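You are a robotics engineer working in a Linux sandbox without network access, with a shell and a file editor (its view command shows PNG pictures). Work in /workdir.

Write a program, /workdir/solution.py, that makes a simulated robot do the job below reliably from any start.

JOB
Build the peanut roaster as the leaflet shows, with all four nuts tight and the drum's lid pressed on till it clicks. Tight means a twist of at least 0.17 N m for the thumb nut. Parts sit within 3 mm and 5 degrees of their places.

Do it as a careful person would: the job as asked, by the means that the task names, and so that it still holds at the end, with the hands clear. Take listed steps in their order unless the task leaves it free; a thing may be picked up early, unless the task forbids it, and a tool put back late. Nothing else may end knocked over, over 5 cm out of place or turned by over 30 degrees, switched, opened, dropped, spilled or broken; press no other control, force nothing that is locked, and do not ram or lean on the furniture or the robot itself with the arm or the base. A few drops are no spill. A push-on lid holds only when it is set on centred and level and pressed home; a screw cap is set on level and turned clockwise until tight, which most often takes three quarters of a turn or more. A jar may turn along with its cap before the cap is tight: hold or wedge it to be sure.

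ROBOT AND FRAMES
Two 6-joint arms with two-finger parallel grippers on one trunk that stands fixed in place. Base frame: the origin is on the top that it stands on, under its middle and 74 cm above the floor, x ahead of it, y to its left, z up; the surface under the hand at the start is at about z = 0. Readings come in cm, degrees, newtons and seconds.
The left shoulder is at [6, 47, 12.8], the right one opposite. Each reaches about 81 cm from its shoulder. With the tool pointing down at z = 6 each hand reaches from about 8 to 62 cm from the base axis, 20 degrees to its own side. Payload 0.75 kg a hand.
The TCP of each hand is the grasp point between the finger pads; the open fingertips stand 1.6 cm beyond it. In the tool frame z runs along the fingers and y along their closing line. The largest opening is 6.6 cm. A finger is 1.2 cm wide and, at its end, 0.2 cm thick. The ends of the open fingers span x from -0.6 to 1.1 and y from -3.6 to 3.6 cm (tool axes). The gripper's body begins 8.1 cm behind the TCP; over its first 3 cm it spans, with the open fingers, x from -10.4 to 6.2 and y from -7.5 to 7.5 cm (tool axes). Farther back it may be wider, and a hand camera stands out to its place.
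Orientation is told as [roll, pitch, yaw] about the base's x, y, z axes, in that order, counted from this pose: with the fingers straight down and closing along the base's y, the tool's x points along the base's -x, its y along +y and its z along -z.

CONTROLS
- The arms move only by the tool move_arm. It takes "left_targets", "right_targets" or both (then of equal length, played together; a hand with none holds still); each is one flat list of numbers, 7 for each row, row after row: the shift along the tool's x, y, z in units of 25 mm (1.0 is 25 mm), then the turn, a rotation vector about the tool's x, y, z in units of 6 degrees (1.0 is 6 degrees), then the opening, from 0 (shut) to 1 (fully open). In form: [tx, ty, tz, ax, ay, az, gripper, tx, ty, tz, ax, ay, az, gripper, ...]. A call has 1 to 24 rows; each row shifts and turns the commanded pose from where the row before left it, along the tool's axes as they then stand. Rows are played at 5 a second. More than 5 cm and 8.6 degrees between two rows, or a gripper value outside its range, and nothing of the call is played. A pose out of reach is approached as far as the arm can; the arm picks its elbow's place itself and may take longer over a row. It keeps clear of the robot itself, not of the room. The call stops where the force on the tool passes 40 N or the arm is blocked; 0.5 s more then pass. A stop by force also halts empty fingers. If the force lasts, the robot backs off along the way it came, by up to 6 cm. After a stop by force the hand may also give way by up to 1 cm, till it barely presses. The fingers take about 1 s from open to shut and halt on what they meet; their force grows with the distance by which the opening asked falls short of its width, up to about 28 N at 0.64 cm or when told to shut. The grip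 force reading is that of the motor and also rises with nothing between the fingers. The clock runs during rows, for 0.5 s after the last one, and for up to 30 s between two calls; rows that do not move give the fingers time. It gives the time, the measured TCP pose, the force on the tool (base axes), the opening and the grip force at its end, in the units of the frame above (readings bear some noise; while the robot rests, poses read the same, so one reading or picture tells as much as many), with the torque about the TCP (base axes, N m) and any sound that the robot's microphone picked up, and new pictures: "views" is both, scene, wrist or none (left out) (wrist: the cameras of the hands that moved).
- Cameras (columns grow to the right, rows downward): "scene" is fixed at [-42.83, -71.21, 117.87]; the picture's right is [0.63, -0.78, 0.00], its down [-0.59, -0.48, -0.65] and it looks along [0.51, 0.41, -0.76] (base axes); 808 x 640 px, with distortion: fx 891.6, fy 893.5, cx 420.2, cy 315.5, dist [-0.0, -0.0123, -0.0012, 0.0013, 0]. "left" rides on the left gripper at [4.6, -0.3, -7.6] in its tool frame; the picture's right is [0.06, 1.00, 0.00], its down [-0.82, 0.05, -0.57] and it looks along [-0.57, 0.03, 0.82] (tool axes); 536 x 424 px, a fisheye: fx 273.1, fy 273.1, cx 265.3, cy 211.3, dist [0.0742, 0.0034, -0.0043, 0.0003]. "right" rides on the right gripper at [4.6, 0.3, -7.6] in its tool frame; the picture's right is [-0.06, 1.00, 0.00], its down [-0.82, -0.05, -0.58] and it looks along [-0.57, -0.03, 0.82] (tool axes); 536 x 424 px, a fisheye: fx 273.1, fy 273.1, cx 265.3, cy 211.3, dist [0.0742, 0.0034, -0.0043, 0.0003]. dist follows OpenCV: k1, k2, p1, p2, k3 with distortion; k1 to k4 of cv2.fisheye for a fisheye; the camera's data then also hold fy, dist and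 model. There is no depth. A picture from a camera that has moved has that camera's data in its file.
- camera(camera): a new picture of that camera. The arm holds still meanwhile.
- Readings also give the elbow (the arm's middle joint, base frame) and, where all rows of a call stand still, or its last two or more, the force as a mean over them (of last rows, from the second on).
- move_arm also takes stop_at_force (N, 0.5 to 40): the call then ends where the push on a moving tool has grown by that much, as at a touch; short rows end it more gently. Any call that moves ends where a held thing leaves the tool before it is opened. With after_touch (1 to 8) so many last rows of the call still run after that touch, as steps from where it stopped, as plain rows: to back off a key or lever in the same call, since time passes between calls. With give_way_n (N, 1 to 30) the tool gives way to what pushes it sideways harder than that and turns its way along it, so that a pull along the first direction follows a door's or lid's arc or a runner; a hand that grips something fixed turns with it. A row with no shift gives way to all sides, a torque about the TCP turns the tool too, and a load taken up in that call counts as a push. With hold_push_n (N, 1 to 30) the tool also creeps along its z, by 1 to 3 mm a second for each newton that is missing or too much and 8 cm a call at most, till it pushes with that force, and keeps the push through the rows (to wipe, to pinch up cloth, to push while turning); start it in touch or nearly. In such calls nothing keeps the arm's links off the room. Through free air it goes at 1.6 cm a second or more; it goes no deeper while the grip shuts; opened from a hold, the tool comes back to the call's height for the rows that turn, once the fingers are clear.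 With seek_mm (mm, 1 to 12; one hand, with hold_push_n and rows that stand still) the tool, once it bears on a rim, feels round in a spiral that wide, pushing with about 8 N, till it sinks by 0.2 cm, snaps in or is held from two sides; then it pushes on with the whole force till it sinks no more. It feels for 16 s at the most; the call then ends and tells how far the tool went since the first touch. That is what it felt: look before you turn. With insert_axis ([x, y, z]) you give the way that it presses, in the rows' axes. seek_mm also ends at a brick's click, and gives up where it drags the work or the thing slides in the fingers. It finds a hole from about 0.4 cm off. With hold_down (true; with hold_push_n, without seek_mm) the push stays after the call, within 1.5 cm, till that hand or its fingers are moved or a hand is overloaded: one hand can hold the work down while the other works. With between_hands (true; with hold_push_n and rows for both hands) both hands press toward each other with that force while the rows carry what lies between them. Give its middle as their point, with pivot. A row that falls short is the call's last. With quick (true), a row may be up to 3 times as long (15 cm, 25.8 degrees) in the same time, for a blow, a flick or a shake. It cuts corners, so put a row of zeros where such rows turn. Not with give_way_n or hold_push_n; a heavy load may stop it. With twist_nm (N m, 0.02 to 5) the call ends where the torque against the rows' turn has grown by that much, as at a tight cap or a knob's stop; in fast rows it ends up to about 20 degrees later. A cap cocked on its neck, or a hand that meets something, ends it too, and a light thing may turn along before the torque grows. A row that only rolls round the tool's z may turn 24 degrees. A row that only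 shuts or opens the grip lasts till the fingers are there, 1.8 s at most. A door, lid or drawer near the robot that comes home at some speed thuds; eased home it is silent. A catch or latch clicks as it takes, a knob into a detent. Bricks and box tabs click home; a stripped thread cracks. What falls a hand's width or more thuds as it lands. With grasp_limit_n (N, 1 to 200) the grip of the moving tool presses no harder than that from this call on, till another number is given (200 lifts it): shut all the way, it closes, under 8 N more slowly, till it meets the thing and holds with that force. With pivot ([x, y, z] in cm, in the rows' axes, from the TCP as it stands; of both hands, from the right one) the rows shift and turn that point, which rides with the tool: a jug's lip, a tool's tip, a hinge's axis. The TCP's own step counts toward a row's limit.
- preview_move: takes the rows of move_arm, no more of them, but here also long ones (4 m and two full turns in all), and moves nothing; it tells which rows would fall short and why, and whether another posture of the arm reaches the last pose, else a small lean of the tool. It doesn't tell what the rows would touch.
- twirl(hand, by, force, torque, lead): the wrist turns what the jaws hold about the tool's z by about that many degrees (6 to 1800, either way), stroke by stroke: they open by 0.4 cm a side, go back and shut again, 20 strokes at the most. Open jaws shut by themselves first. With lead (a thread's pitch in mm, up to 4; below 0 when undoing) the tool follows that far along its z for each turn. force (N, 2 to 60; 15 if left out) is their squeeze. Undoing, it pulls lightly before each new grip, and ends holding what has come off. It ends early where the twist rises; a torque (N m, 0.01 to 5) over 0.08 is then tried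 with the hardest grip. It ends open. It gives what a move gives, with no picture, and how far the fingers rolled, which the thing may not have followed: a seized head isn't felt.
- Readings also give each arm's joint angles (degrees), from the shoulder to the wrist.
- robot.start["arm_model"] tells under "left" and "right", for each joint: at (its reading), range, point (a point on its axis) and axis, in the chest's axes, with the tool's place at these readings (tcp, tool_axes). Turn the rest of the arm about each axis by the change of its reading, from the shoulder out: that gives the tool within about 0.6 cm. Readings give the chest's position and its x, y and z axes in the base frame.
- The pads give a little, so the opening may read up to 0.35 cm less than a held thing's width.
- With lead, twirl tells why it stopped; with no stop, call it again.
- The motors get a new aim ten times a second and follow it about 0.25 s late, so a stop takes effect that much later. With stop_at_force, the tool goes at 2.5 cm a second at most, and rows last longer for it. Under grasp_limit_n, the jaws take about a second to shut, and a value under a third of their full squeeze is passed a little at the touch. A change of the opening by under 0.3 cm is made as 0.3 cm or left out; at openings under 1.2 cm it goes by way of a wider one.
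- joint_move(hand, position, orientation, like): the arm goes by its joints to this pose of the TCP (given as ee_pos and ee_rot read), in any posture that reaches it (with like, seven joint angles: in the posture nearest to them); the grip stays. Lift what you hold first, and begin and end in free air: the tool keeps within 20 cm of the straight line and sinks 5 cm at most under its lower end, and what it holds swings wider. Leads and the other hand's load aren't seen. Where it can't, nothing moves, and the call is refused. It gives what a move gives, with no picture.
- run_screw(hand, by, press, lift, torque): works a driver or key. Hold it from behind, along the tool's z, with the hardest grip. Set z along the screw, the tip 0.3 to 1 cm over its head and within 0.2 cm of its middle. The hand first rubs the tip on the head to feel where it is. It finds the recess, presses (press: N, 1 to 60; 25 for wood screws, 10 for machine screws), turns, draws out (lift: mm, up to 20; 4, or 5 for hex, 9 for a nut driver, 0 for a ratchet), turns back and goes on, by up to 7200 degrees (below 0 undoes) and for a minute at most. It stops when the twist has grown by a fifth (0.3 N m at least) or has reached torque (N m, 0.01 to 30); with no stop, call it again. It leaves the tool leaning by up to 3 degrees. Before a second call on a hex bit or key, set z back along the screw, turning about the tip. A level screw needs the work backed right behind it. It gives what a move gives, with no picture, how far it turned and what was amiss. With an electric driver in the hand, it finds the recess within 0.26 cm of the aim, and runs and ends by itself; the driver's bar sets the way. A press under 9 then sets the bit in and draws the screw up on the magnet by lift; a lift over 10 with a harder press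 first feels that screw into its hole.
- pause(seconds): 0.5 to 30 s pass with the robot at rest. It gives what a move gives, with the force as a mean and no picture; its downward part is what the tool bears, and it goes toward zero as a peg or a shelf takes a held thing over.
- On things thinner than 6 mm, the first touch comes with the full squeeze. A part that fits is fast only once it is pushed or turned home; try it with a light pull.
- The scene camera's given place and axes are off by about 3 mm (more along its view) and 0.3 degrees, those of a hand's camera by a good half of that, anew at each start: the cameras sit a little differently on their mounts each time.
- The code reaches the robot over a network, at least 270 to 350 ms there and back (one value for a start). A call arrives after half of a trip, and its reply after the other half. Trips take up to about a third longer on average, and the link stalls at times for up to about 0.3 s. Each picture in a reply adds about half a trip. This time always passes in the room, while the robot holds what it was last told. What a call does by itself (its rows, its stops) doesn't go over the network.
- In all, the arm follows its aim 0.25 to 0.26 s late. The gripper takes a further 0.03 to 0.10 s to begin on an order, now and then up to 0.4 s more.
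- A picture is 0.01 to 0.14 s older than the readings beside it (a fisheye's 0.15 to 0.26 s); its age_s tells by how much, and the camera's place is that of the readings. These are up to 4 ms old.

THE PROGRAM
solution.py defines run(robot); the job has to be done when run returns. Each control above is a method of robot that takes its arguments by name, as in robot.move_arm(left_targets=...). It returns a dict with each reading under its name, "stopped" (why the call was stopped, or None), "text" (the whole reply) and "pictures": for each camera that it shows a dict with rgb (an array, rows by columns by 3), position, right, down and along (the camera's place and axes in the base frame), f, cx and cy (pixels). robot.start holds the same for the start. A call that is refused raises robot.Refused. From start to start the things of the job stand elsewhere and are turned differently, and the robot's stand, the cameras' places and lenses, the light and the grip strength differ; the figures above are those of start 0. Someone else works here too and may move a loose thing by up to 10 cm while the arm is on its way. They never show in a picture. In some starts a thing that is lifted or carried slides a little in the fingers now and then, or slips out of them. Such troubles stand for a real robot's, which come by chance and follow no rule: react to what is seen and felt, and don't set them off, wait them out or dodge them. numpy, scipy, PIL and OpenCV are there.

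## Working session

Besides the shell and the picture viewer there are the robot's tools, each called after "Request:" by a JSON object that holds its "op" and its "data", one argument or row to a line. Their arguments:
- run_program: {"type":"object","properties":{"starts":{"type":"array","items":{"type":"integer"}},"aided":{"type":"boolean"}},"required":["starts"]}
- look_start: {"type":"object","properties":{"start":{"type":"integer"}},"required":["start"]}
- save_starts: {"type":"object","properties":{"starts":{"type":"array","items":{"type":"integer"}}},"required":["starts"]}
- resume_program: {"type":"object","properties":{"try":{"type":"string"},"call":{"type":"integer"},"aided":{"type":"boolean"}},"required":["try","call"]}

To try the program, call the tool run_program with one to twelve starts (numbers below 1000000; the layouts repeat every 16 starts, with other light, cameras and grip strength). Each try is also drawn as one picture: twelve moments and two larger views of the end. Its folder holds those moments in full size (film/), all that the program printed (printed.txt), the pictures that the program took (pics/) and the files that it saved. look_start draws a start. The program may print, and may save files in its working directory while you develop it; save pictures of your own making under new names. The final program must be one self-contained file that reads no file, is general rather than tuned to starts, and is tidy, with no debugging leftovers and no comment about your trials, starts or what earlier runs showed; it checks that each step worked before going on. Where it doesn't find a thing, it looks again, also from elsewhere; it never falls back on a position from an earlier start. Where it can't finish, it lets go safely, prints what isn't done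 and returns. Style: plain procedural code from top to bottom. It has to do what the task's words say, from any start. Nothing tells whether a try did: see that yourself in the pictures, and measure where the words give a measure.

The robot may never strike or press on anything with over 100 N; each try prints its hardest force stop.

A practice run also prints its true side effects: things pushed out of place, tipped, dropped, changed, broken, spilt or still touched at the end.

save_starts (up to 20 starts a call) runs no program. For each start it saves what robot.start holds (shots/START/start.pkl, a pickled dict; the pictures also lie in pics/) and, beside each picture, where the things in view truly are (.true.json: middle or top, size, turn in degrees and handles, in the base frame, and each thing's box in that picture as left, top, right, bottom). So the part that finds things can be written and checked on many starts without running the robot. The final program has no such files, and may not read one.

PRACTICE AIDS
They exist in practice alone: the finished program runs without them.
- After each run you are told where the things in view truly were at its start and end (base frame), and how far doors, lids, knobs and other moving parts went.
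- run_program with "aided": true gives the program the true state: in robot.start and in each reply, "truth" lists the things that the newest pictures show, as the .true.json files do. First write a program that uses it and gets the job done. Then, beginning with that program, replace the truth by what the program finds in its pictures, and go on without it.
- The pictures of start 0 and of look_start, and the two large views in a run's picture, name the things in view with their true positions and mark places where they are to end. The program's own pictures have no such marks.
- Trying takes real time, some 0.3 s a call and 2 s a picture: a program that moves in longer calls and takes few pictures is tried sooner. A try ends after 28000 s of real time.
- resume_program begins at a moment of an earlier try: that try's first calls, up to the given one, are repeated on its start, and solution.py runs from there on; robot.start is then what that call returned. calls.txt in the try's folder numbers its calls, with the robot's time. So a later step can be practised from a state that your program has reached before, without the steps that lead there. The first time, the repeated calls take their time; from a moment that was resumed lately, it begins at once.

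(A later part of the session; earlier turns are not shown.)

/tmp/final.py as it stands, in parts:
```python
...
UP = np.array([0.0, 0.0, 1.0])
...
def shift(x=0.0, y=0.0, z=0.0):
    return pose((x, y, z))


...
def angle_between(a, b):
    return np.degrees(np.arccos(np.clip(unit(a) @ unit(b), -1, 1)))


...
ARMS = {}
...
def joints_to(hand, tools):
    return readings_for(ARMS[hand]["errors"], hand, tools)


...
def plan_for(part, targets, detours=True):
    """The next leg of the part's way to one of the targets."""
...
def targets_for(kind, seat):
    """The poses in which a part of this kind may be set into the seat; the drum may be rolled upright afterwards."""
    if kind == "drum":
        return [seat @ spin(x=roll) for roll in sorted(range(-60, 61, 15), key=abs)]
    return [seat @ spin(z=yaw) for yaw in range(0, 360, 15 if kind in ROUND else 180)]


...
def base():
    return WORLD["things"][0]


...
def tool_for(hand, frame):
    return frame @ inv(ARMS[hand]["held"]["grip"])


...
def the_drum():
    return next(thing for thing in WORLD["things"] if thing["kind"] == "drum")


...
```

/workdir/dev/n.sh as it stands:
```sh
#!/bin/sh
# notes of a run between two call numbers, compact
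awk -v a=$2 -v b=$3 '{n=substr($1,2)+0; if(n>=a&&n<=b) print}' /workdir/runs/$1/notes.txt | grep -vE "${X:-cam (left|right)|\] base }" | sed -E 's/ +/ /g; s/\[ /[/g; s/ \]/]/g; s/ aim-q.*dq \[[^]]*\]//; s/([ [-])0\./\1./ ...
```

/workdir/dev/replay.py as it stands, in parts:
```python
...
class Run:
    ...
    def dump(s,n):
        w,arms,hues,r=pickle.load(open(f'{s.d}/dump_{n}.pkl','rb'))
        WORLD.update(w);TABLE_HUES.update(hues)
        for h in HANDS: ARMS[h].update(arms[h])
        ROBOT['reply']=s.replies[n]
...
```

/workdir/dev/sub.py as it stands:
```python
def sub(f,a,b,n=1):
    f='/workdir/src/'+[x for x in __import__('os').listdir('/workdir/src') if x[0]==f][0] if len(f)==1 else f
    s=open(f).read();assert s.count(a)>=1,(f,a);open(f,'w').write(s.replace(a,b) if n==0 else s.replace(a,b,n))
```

Request:
{"op": "run_program", "data": {
  "starts": [48,49,52,53,59,60,61,30],
  "aided": true
}}

```text
start 48: the program ran to its end; ended at 436 s after 229 calls; force stops 0; side effects: none; picture: runs/030_start48/film.png
truly, at the start (base frame, cm): roaster base middle [31.5, -2.0, 4.1], turned -90.0 degrees; ash pan middle [32.7, 45.4, 1.7], turned 82.0 degrees; grate bar middle [35.3, -18.5, 1.0], turned -14.0 degrees; grate bar middle [26.4, -44.2, 2.0], turned 29.0 degrees; grate bar middle [23.8, -18.3, 1.0], turned -152.0 degrees; grate bar middle [20.4, -35.0, 1.0], turned -90.0 degrees; long side panel middle [42.0, -22.4, 3.6], turned 0.0 degrees; short end panel middle [43.0, -30.0, 3.6], turned 0.0 degrees; red bridge middle [28.5, -55.0, 3.0], turned 62.0 degrees; brass bearing middle [30.6, 13.9, 2.4], turned -4.0 degrees; long side panel middle [42.0, -26.2, 3.6], turned 0.0 degrees; short end panel middle [43.0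, -33.8, 3.6], turned 0.0 degrees; red bridge middle [43.2, -40.5, 4.0], turned 106.0 degrees; brass bearing middle [35.2, 17.0, 2.4], turned -90.0 degrees; roasting drum middle [46.5, 26.9, 7.6], turned -90.0 degrees; thumb nut middle [25.9, 16.9, 1.8], turned 33.0 degrees
truly, at the end (base frame, cm): roaster base middle [31.5, -2.0, 4.1], turned -90.0 degrees; ash pan middle [32.7, 45.4, 1.7], turned 82.0 degrees; grate bar middle [35.3, -18.5, 1.0], turned -14.0 degrees; grate bar middle [26.4, -44.2, 2.0], turned 29.0 degrees; grate bar middle [23.8, -18.3, 1.0], turned -152.0 degrees; grate bar middle [20.4, -35.0, 1.0], turned -90.0 degrees; long side panel middle [42.0, -22.4, 3.6], turned 0.0 degrees; short end panel middle [43.0, -30.0, 3.6], turned 0.0 degrees; red bridge middle [31.6, -10.9, 9.2], turned 90.0 degrees; brass bearing middle [31.6, -10.9, 11.4], turned 91.0 degrees; long side panel middle [42.0, -26.2, 3.6], turned 0.0 degrees; short end panel middle [43.0, -33.8, 3.6], turned 0.0 degrees; red bridge middle [31.5, 6.8, 9.2], turned -90.0 degrees; brass bearing middle [31.5, 6.8, 11.4], turned -89.0 degrees; roasting drum middle [31.6, -5.0, 11.1], turned -89.0 degrees; thumb nut middle [25.9, 16.9, 1.8], turned 33.0 degrees
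1e37630f8d bas0.00 lea0.82 rac0.61 cra0.70 lon0.72 lon0.67 sho0.69 sho0.71 dru0.66 pan0.87 bri0.89 bri0.85 lid0.73 bea0.75 bea0.75 nut0.85 nut0.82 nut0.85 nut0.77 bar0.89 bar0.86 bar0.84 bar0.74
real 1034 cpu 44

start 49: the program ran to its end; ended at 387 s after 206 calls; force stops 0; side effects: none; picture: runs/030_start49/film.png
truly, at the start (base frame, cm): roaster base middle [30.6, 3.0, 4.1], turned -89.0 degrees; ash pan middle [36.0, 47.9, 1.9], turned -93.0 degrees; grate bar middle [23.7, -39.4, 2.0], turned -20.0 degrees; grate bar middle [27.4, -14.4, 1.7], turned 61.0 degrees; grate bar middle [15.3, -14.7, 1.0], turned -50.0 degrees; grate bar middle [19.9, -30.8, 1.2], turned -41.0 degrees; long side panel middle [42.0, -17.4, 3.6], turned 0.0 degrees; short end panel middle [43.0, -25.0, 3.6], turned 0.0 degrees; red bridge middle [33.8, -48.8, 3.0], turned 66.0 degrees; brass bearing middle [15.8, 25.4, 1.4], turned 145.0 degrees; long side panel middle [42.0, -21.2, 3.6], turned 0.0 degrees; short end panel middle [43.0, -28.8, 3.6], turned 0.0 degrees; red bridge middle [46.0, -34.3, 4.0], turned -96.0 degrees; brass bearing middle [35.2, 22.0, 2.4], turned -90.0 degrees; roasting drum middle [46.5, 31.9, 7.6], turned -90.0 degrees; thumb nut middle [19.4, 45.2, 0.8], turned -114.0 degrees
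truly, at the end (base frame, cm): roaster base middle [30.6, 3.0, 4.1], turned -89.0 degrees; ash pan middle [36.0, 47.9, 1.9], turned -93.0 degrees; grate bar middle [23.7, -39.4, 2.0], turned -20.0 degrees; grate bar middle [27.4, -14.4, 1.7], turned 61.0 degrees; grate bar middle [15.3, -14.7, 1.0], turned -50.0 degrees; grate bar middle [19.9, -30.8, 1.2], turned -41.0 degrees; long side panel middle [42.0, -17.4, 3.6], turned 0.0 degrees; short end panel middle [43.0, -25.0, 3.6], turned 0.0 degrees; red bridge middle [30.8, -5.8, 9.2], turned 91.0 degrees; brass bearing middle [30.4, 11.9, 11.4], turned -89.0 degrees; long side panel middle [42.0, -21.2, 3.6], turned 0.0 degrees; short end panel middle [43.0, -28.8, 3.6], turned 0.0 degrees; red bridge middle [30.5, 11.8, 9.2], turned 91.0 degrees; brass bearing middle [30.7, -5.8, 11.4], turned -89.0 degrees; roasting drum middle [30.7, -0.3, 11.1], turned -89.0 degrees; thumb nut middle [19.4, 45.2, 0.8], turned -114.0 degrees
d5d36131d3 bas0.00 lea0.83 rac0.67 cra0.68 lon0.70 lon0.62 sho0.67 sho0.70 dru0.69 pan0.88 bri0.91 bri0.91 lid0.78 bea0.81 bea0.71 nut0.85 nut0.86 nut0.87 nut0.85 bar0.98 bar0.99 bar0.94 bar0.96
real 884 cpu 41

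start 52: the program ran to its end; ended at 426 s after 224 calls; force stops 0; side effects: none; picture: runs/030_start52/film.png
truly, at the start (base frame, cm): roaster base middle [32.2, 0.3, 4.1], turned -87.0 degrees; ash pan middle [35.2, 38.8, 2.0], turned -90.0 degrees; grate bar middle [26.5, -40.2, 2.0], turned 35.0 degrees; grate bar middle [19.0, -23.6, 1.6], turned -137.0 degrees; grate bar middle [47.9, -47.2, 1.0], turned 164.0 degrees; grate bar middle [18.2, -13.5, 1.0], turned 6.0 degrees; long side panel middle [42.0, -17.5, 3.6], turned 0.0 degrees; short end panel middle [43.0, -25.1, 3.6], turned 0.0 degrees; red bridge middle [39.7, -33.7, 4.0], turned -85.0 degrees; brass bearing middle [18.9, 37.4, 1.4], turned 88.0 degrees; long side panel middle [42.0, -21.3, 3.6], turned 0.0 degrees; short end panel middle [43.0, -28.9, 3.6], turned 0.0 degrees; red bridge middle [48.5, -38.1, 4.0], turned -94.0 degrees; brass bearing middle [35.2, 22.0, 2.4], turned -90.0 degrees; roasting drum middle [46.5, 31.9, 7.6], turned -90.0 degrees; thumb nut middle [34.1, 50.5, 0.8], turned -9.0 degrees
truly, at the end (base frame, cm): roaster base middle [32.2, 0.3, 4.1], turned -87.0 degrees; ash pan middle [35.2, 38.8, 2.0], turned -90.0 degrees; grate bar middle [26.5, -40.2, 2.0], turned 35.0 degrees; grate bar middle [19.0, -23.6, 1.6], turned -137.0 degrees; grate bar middle [47.9, -47.2, 1.0], turned 164.0 degrees; grate bar middle [18.2, -13.5, 1.0], turned 6.0 degrees; long side panel middle [42.0, -17.5, 3.6], turned 0.0 degrees; short end panel middle [43.0, -25.1, 3.6], turned 0.0 degrees; red bridge middle [31.8, 9.1, 9.2], turned -87.0 degrees; brass bearing middle [31.8, 9.1, 11.4], turned -87.0 degrees; long side panel middle [42.0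, -21.3, 3.6], turned 0.0 degrees; short end panel middle [43.0, -28.9, 3.6], turned 0.0 degrees; red bridge middle [32.8, -8.5, 9.2], turned -86.0 degrees; brass bearing middle [32.8, -8.6, 11.4], turned 94.0 degrees; roasting drum middle [32.4, -3.0, 11.1], turned -87.0 degrees; thumb nut middle [34.1, 50.5, 0.8], turned -9.0 degrees
e30820bd79 bas0.00 lea0.80 rac0.63 cra0.69 lon0.76 lon0.62 sho0.64 sho0.69 dru0.72 pan0.94 bri0.87 bri0.85 lid0.79 bea0.88 bea0.85 nut0.94 nut0.97 nut0.90 nut0.92 bar0.95 bar0.88 bar0.94 bar0.93
real 1004 cpu 42

start 53: the program ran to its end; ended at 398 s after 221 calls; force stops 0; side effects: none; picture: runs/030_start53/film.png
truly, at the start (base frame, cm): roaster base middle [31.5, 4.3, 4.1], turned -88.0 degrees; ash pan middle [35.2, 40.0, 2.0], turned -92.0 degrees; grate bar middle [21.6, -36.1, 2.1], turned -113.0 degrees; grate bar middle [16.3, -25.0, 1.0], turned 94.0 degrees; grate bar middle [26.4, -12.3, 1.0], turned 144.0 degrees; grate bar middle [49.4, -44.9, 1.0], turned 17.0 degrees; long side panel middle [41.0, -17.9, 3.6], turned 2.0 degrees; short end panel middle [42.2, -25.4, 3.6], turned 2.0 degrees; red bridge middle [42.0, -34.7, 4.0], turned -88.0 degrees; brass bearing middle [23.8, 52.3, 1.4], turned 72.0 degrees; long side panel middle [41.1, -21.7, 3.6], turned 2.0 degrees; short end panel middle [42.3, -29.2, 3.6], turned 2.0 degrees; red bridge middle [32.4, -38.2, 4.0], turned -177.0 degrees; brass bearing middle [34.6, 23.2, 2.4], turned -92.0 degrees; roasting drum middle [46.2, 32.6, 7.6], turned -92.0 degrees; thumb nut middle [29.0, 27.1, 1.8], turned -158.0 degrees
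truly, at the end (base frame, cm): roaster base middle [31.5, 4.3, 4.1], turned -88.0 degrees; ash pan middle [35.2, 40.0, 2.0], turned -92.0 degrees; grate bar middle [21.6, -36.1, 2.1], turned -113.0 degrees; grate bar middle [16.3, -25.0, 1.0], turned 94.0 degrees; grate bar middle [26.4, -12.3, 1.0], turned 144.0 degrees; grate bar middle [49.4, -44.9, 1.0], turned 17.0 degrees; long side panel middle [41.0, -17.8, 3.6], turned 2.0 degrees; short end panel middle [42.2, -25.4, 3.6], turned 2.0 degrees; red bridge middle [31.2, 13.1, 9.2], turned 92.0 degrees; brass bearing middle [31.1, 13.2, 11.4], turned 92.0 degrees; long side panel middle [41.1, -21.6, 3.6], turned 2.0 degrees; short end panel middle [42.3, -29.2, 3.6], turned 2.0 degrees; red bridge middle [31.8, -4.5, 9.2], turned 92.0 degrees; brass bearing middle [31.7, -4.6, 11.4], turned -88.0 degrees; roasting drum middle [31.5, 1.0, 11.1], turned -88.0 degrees; thumb nut middle [29.0, 27.1, 1.8], turned -158.0 degrees
e64fb85c26 bas0.00 lea0.81 rac0.65 cra0.69 lon0.79 lon0.65 sho0.70 sho0.74 dru0.74 pan0.94 bri0.92 bri0.92 lid0.80 bea0.81 bea0.87 nut0.98 nut0.95 nut0.96 nut0.86 bar1.05 bar0.90 bar0.94 bar0.92
real 921 cpu 39

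start 59: the program ran to its end; ended at 554 s after 289 calls; force stops 0; side effects: none; picture: runs/030_start59/film.png
truly, at the start (base frame, cm): roaster base middle [32.7, -1.0, 4.1], turned -92.0 degrees; ash pan middle [34.7, 45.3, 1.8], turned 54.0 degrees; grate bar middle [43.5, -6.3, 1.0], turned -88.0 degrees; grate bar middle [16.1, -24.9, 1.0], turned 143.0 degrees; grate bar middle [52.6, -38.7, 1.7], turned -152.0 degrees; grate bar middle [22.6, -40.8, 2.0], turned 110.0 degrees; long side panel middle [42.0, -22.5, 3.6], turned 0.0 degrees; short end panel middle [43.0, -30.1, 3.6], turned 0.0 degrees; red bridge middle [33.0, -39.3, 4.0], turned -78.0 degrees; brass bearing middle [45.5, 5.2, 1.4], turned 142.0 degrees; long side panel middle [42.0, -26.3, 3.6], turned 0.0 degrees; short end panel middle [43.0, -33.9, 3.6], turned 0.0 degrees; red bridge middle [36.2, -47.5, 4.0], turned 56.0 degrees; brass bearing middle [35.4, 17.9, 2.4], turned -89.0 degrees; roasting drum middle [58.2, 39.2, 4.2], turned 87.0 degrees; thumb nut middle [19.5, 37.0, 1.1], turned 59.0 degrees
truly, at the end (base frame, cm): roaster base middle [32.7, -1.0, 4.1], turned -92.0 degrees; ash pan middle [34.7, 45.3, 1.8], turned 54.0 degrees; grate bar middle [43.5, -6.3, 1.0], turned -88.0 degrees; grate bar middle [16.1, -24.9, 1.0], turned 143.0 degrees; grate bar middle [52.6, -38.7, 1.7], turned -152.0 degrees; grate bar middle [22.6, -40.8, 2.0], turned 110.0 degrees; long side panel middle [42.0, -22.5, 3.6], turned 0.0 degrees; short end panel middle [43.0, -30.1, 3.6], turned 0.0 degrees; red bridge middle [33.0, 7.8, 9.2], turned -92.0 degrees; brass bearing middle [32.3, -9.9, 11.4], turned 88.0 degrees; long side panel middle [42.0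, -26.3, 3.6], turned 0.0 degrees; short end panel middle [43.0, -33.9, 3.6], turned 0.0 degrees; red bridge middle [32.3, -9.9, 9.2], turned 88.0 degrees; brass bearing middle [33.0, 7.9, 11.4], turned -92.0 degrees; roasting drum middle [32.6, -4.1, 11.1], turned -92.0 degrees; thumb nut middle [19.5, 37.0, 1.1], turned 59.0 degrees
69e227ca41 bas0.00 lea0.88 rac0.65 cra0.80 lon0.82 lon0.68 sho0.76 sho0.73 dru0.75 pan0.92 bri0.93 bri0.85 lid0.87 bea0.84 bea0.77 nut0.94 nut0.91 nut0.80 nut0.90 bar0.91 bar0.90 bar0.86 bar0.89
real 1480 cpu 58

start 60: the program ran to its end; ended at 358 s after 202 calls; force stops 0; side effects: none; picture: runs/030_start60/film.png
truly, at the start (base frame, cm): roaster base middle [34.4, -0.5, 4.1], turned -93.0 degrees; ash pan middle [35.2, 38.8, 2.0], turned -90.0 degrees; grate bar middle [17.0, -28.9, 1.5], turned -43.0 degrees; grate bar middle [17.6, -9.9, 1.0], turned -141.0 degrees; grate bar middle [52.2, -35.0, 1.0], turned 112.0 degrees; grate bar middle [27.7, -40.4, 2.0], turned 31.0 degrees; long side panel middle [40.9, -17.2, 3.6], turned -1.0 degrees; short end panel middle [41.9, -24.9, 3.6], turned -1.0 degrees; red bridge middle [41.2, -34.1, 4.0], turned -91.0 degrees; brass bearing middle [24.7, 35.3, 2.4], turned -82.0 degrees; long side panel middle [40.9, -21.0, 3.6], turned -1.0 degrees; short end panel middle [41.8, -28.6, 3.6], turned -1.0 degrees; red bridge middle [47.7, -44.8, 3.0], turned -89.0 degrees; brass bearing middle [35.2, 22.0, 2.4], turned -90.0 degrees; roasting drum middle [46.5, 31.9, 7.6], turned -90.0 degrees; thumb nut middle [22.5, 53.7, 0.8], turned 135.0 degrees
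truly, at the end (base frame, cm): roaster base middle [34.5, -0.5, 4.1], turned -93.0 degrees; ash pan middle [35.2, 38.8, 2.0], turned -90.0 degrees; grate bar middle [17.0, -28.9, 1.5], turned -43.0 degrees; grate bar middle [17.6, -9.9, 1.0], turned -141.0 degrees; grate bar middle [52.2, -35.0, 1.0], turned 112.0 degrees; grate bar middle [27.7, -40.5, 2.0], turned 31.0 degrees; long side panel middle [40.9, -17.3, 3.6], turned -1.0 degrees; short end panel middle [41.8, -24.9, 3.6], turned -1.0 degrees; red bridge middle [35.0, 8.4, 9.2], turned -93.0 degrees; brass bearing middle [35.1, 8.4, 11.4], turned -93.0 degrees; long side panel middle [40.9, -21.0, 3.6], turned -1.0 degrees; short end panel middle [41.8, -28.7, 3.6], turned -1.0 degrees; red bridge middle [34.1, -9.3, 9.2], turned -92.0 degrees; brass bearing middle [34.1, -9.3, 11.4], turned -93.0 degrees; roasting drum middle [34.5, -3.5, 11.1], turned -93.0 degrees; thumb nut middle [22.5, 53.7, 0.8], turned 135.0 degrees
57be6593de bas0.00 lea0.82 rac0.69 cra0.68 lon0.78 lon0.71 sho0.70 sho0.76 dru0.67 pan0.90 bri0.94 bri0.95 lid0.83 bea0.84 bea0.89 nut0.89 nut0.84 nut0.86 nut0.89 bar0.97 bar0.96 bar0.97 bar0.91
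real 909 cpu 37

start 61: the program ran to its end; ended at 387 s after 213 calls; force stops 0; side effects: none; picture: runs/030_start61/film.png
truly, at the start (base frame, cm): roaster base middle [33.3, -0.1, 4.1], turned -91.0 degrees; ash pan middle [26.4, 53.6, 1.0], turned -165.0 degrees; grate bar middle [35.8, -34.5, 2.0], turned 151.0 degrees; grate bar middle [16.9, -15.9, 1.0], turned 120.0 degrees; grate bar middle [31.0, -44.4, 1.7], turned 101.0 degrees; grate bar middle [19.8, -4.4, 1.0], turned -109.0 degrees; long side panel middle [42.0, -17.5, 3.6], turned 0.0 degrees; short end panel middle [43.0, -25.1, 3.6], turned 0.0 degrees; red bridge middle [49.1, -47.8, 3.0], turned 77.0 degrees; brass bearing middle [21.7, 37.9, 2.4], turned -20.0 degrees; long side panel middle [42.0, -21.3, 3.6], turned 0.0 degrees; short end panel middle [43.0, -28.9, 3.6], turned 0.0 degrees; red bridge middle [49.0, -35.9, 4.0], turned -95.0 degrees; brass bearing middle [35.2, 22.0, 2.4], turned -90.0 degrees; roasting drum middle [46.5, 31.9, 7.6], turned -90.0 degrees; thumb nut middle [15.4, 31.7, 0.8], turned 62.0 degrees
truly, at the end (base frame, cm): roaster base middle [33.3, -0.1, 4.1], turned -91.0 degrees; ash pan middle [26.4, 53.6, 1.0], turned -165.0 degrees; grate bar middle [35.8, -34.5, 2.0], turned 151.0 degrees; grate bar middle [16.9, -15.9, 1.0], turned 120.0 degrees; grate bar middle [31.0, -44.4, 1.7], turned 100.0 degrees; grate bar middle [19.8, -4.4, 1.0], turned -109.0 degrees; long side panel middle [42.0, -17.5, 3.6], turned 0.0 degrees; short end panel middle [43.0, -25.1, 3.6], turned 0.0 degrees; red bridge middle [33.3, -8.9, 9.2], turned 90.0 degrees; brass bearing middle [33.3, 8.8, 11.4], turned -90.0 degrees; long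 side panel middle [42.0, -21.3, 3.6], turned 0.0 degrees; short end panel middle [43.0, -28.9, 3.6], turned 0.0 degrees; red bridge middle [33.4, 8.7, 9.2], turned -91.0 degrees; brass bearing middle [33.3, -9.0, 11.4], turned -90.0 degrees; roasting drum middle [33.3, -3.3, 11.1], turned -90.0 degrees; thumb nut middle [15.4, 31.7, 0.8], turned 62.0 degrees
c35f168974 bas0.00 lea0.81 rac0.61 cra0.74 lon0.70 lon0.57 sho0.62 sho0.62 dru0.69 pan0.98 bri0.81 bri0.86 lid0.82 bea0.87 bea0.80 nut0.88 nut0.85 nut0.95 nut1.00 bar0.80 bar0.84 bar0.80 bar0.83
real 903 cpu 40

start 30: the program ran to its end; ended at 428 s after 237 calls; force stops 0; side effects: none; picture: runs/030_start30/film.png
truly, at the start (base frame, cm): roaster base middle [33.7, 1.5, 4.1], turned -98.0 degrees; ash pan middle [34.1, 37.5, 2.0], turned -93.0 degrees; grate bar middle [45.7, -34.4, 2.0], turned 163.0 degrees; grate bar middle [26.7, -22.1, 2.0], turned 0.0 degrees; grate bar middle [27.0, -37.5, 2.0], turned 9.0 degrees; grate bar middle [21.5, -13.6, 1.0], turned -14.0 degrees; long side panel middle [42.0, -17.5, 3.6], turned 0.0 degrees; short end panel middle [43.0, -25.0, 3.6], turned 0.0 degrees; red bridge middle [42.5, -53.5, 3.0], turned -105.0 degrees; brass bearing middle [49.1, 3.5, 1.4], turned -85.0 degrees; long side panel middle [42.0, -21.3, 3.6], turned 0.0 degrees; short end panel middle [43.0, -28.8, 3.6], turned 0.0 degrees; red bridge middle [56.9, -32.8, 3.0], turned -177.0 degrees; brass bearing middle [33.1, 20.7, 2.4], turned -93.0 degrees; roasting drum middle [44.9, 29.9, 7.6], turned -93.0 degrees; thumb nut middle [20.7, 47.9, 0.8], turned -48.0 degrees
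truly, at the end (base frame, cm): roaster base middle [33.7, 1.5, 4.1], turned -98.0 degrees; ash pan middle [34.1, 37.5, 2.0], turned -93.0 degrees; grate bar middle [45.7, -34.4, 2.0], turned 163.0 degrees; grate bar middle [26.7, -22.1, 2.0], turned 0.0 degrees; grate bar middle [27.0, -37.5, 2.0], turned 9.0 degrees; grate bar middle [21.5, -13.6, 1.0], turned -14.0 degrees; long side panel middle [42.0, -17.5, 3.6], turned 0.0 degrees; short end panel middle [43.0, -25.0, 3.6], turned 0.0 degrees; red bridge middle [32.3, -7.1, 9.2], turned -98.0 degrees; brass bearing middle [32.3, -7.2, 11.4], turned -98.0 degrees; long side panel middle [42.0, -21.3, 3.6], turned 0.0 degrees; short end panel middle [43.0, -28.8, 3.6], turned 0.0 degrees; red bridge middle [34.9, 10.3, 9.2], turned -98.0 degrees; brass bearing middle [34.8, 10.3, 11.4], turned -98.0 degrees; roasting drum middle [33.1, -1.5, 11.1], turned -98.0 degrees; thumb nut middle [20.7, 47.9, 0.8], turned -48.0 degrees
915b70dfff bas0.00 lea0.82 rac0.66 cra0.70 lon0.80 lon0.68 sho0.74 sho0.79 dru0.70 pan0.92 bri0.91 bri0.95 lid0.81 bea0.79 bea0.76 nut0.86 nut0.91 nut0.87 nut0.84 bar0.91 bar0.91 bar0.83 bar0.97
real 1060 cpu 39
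```

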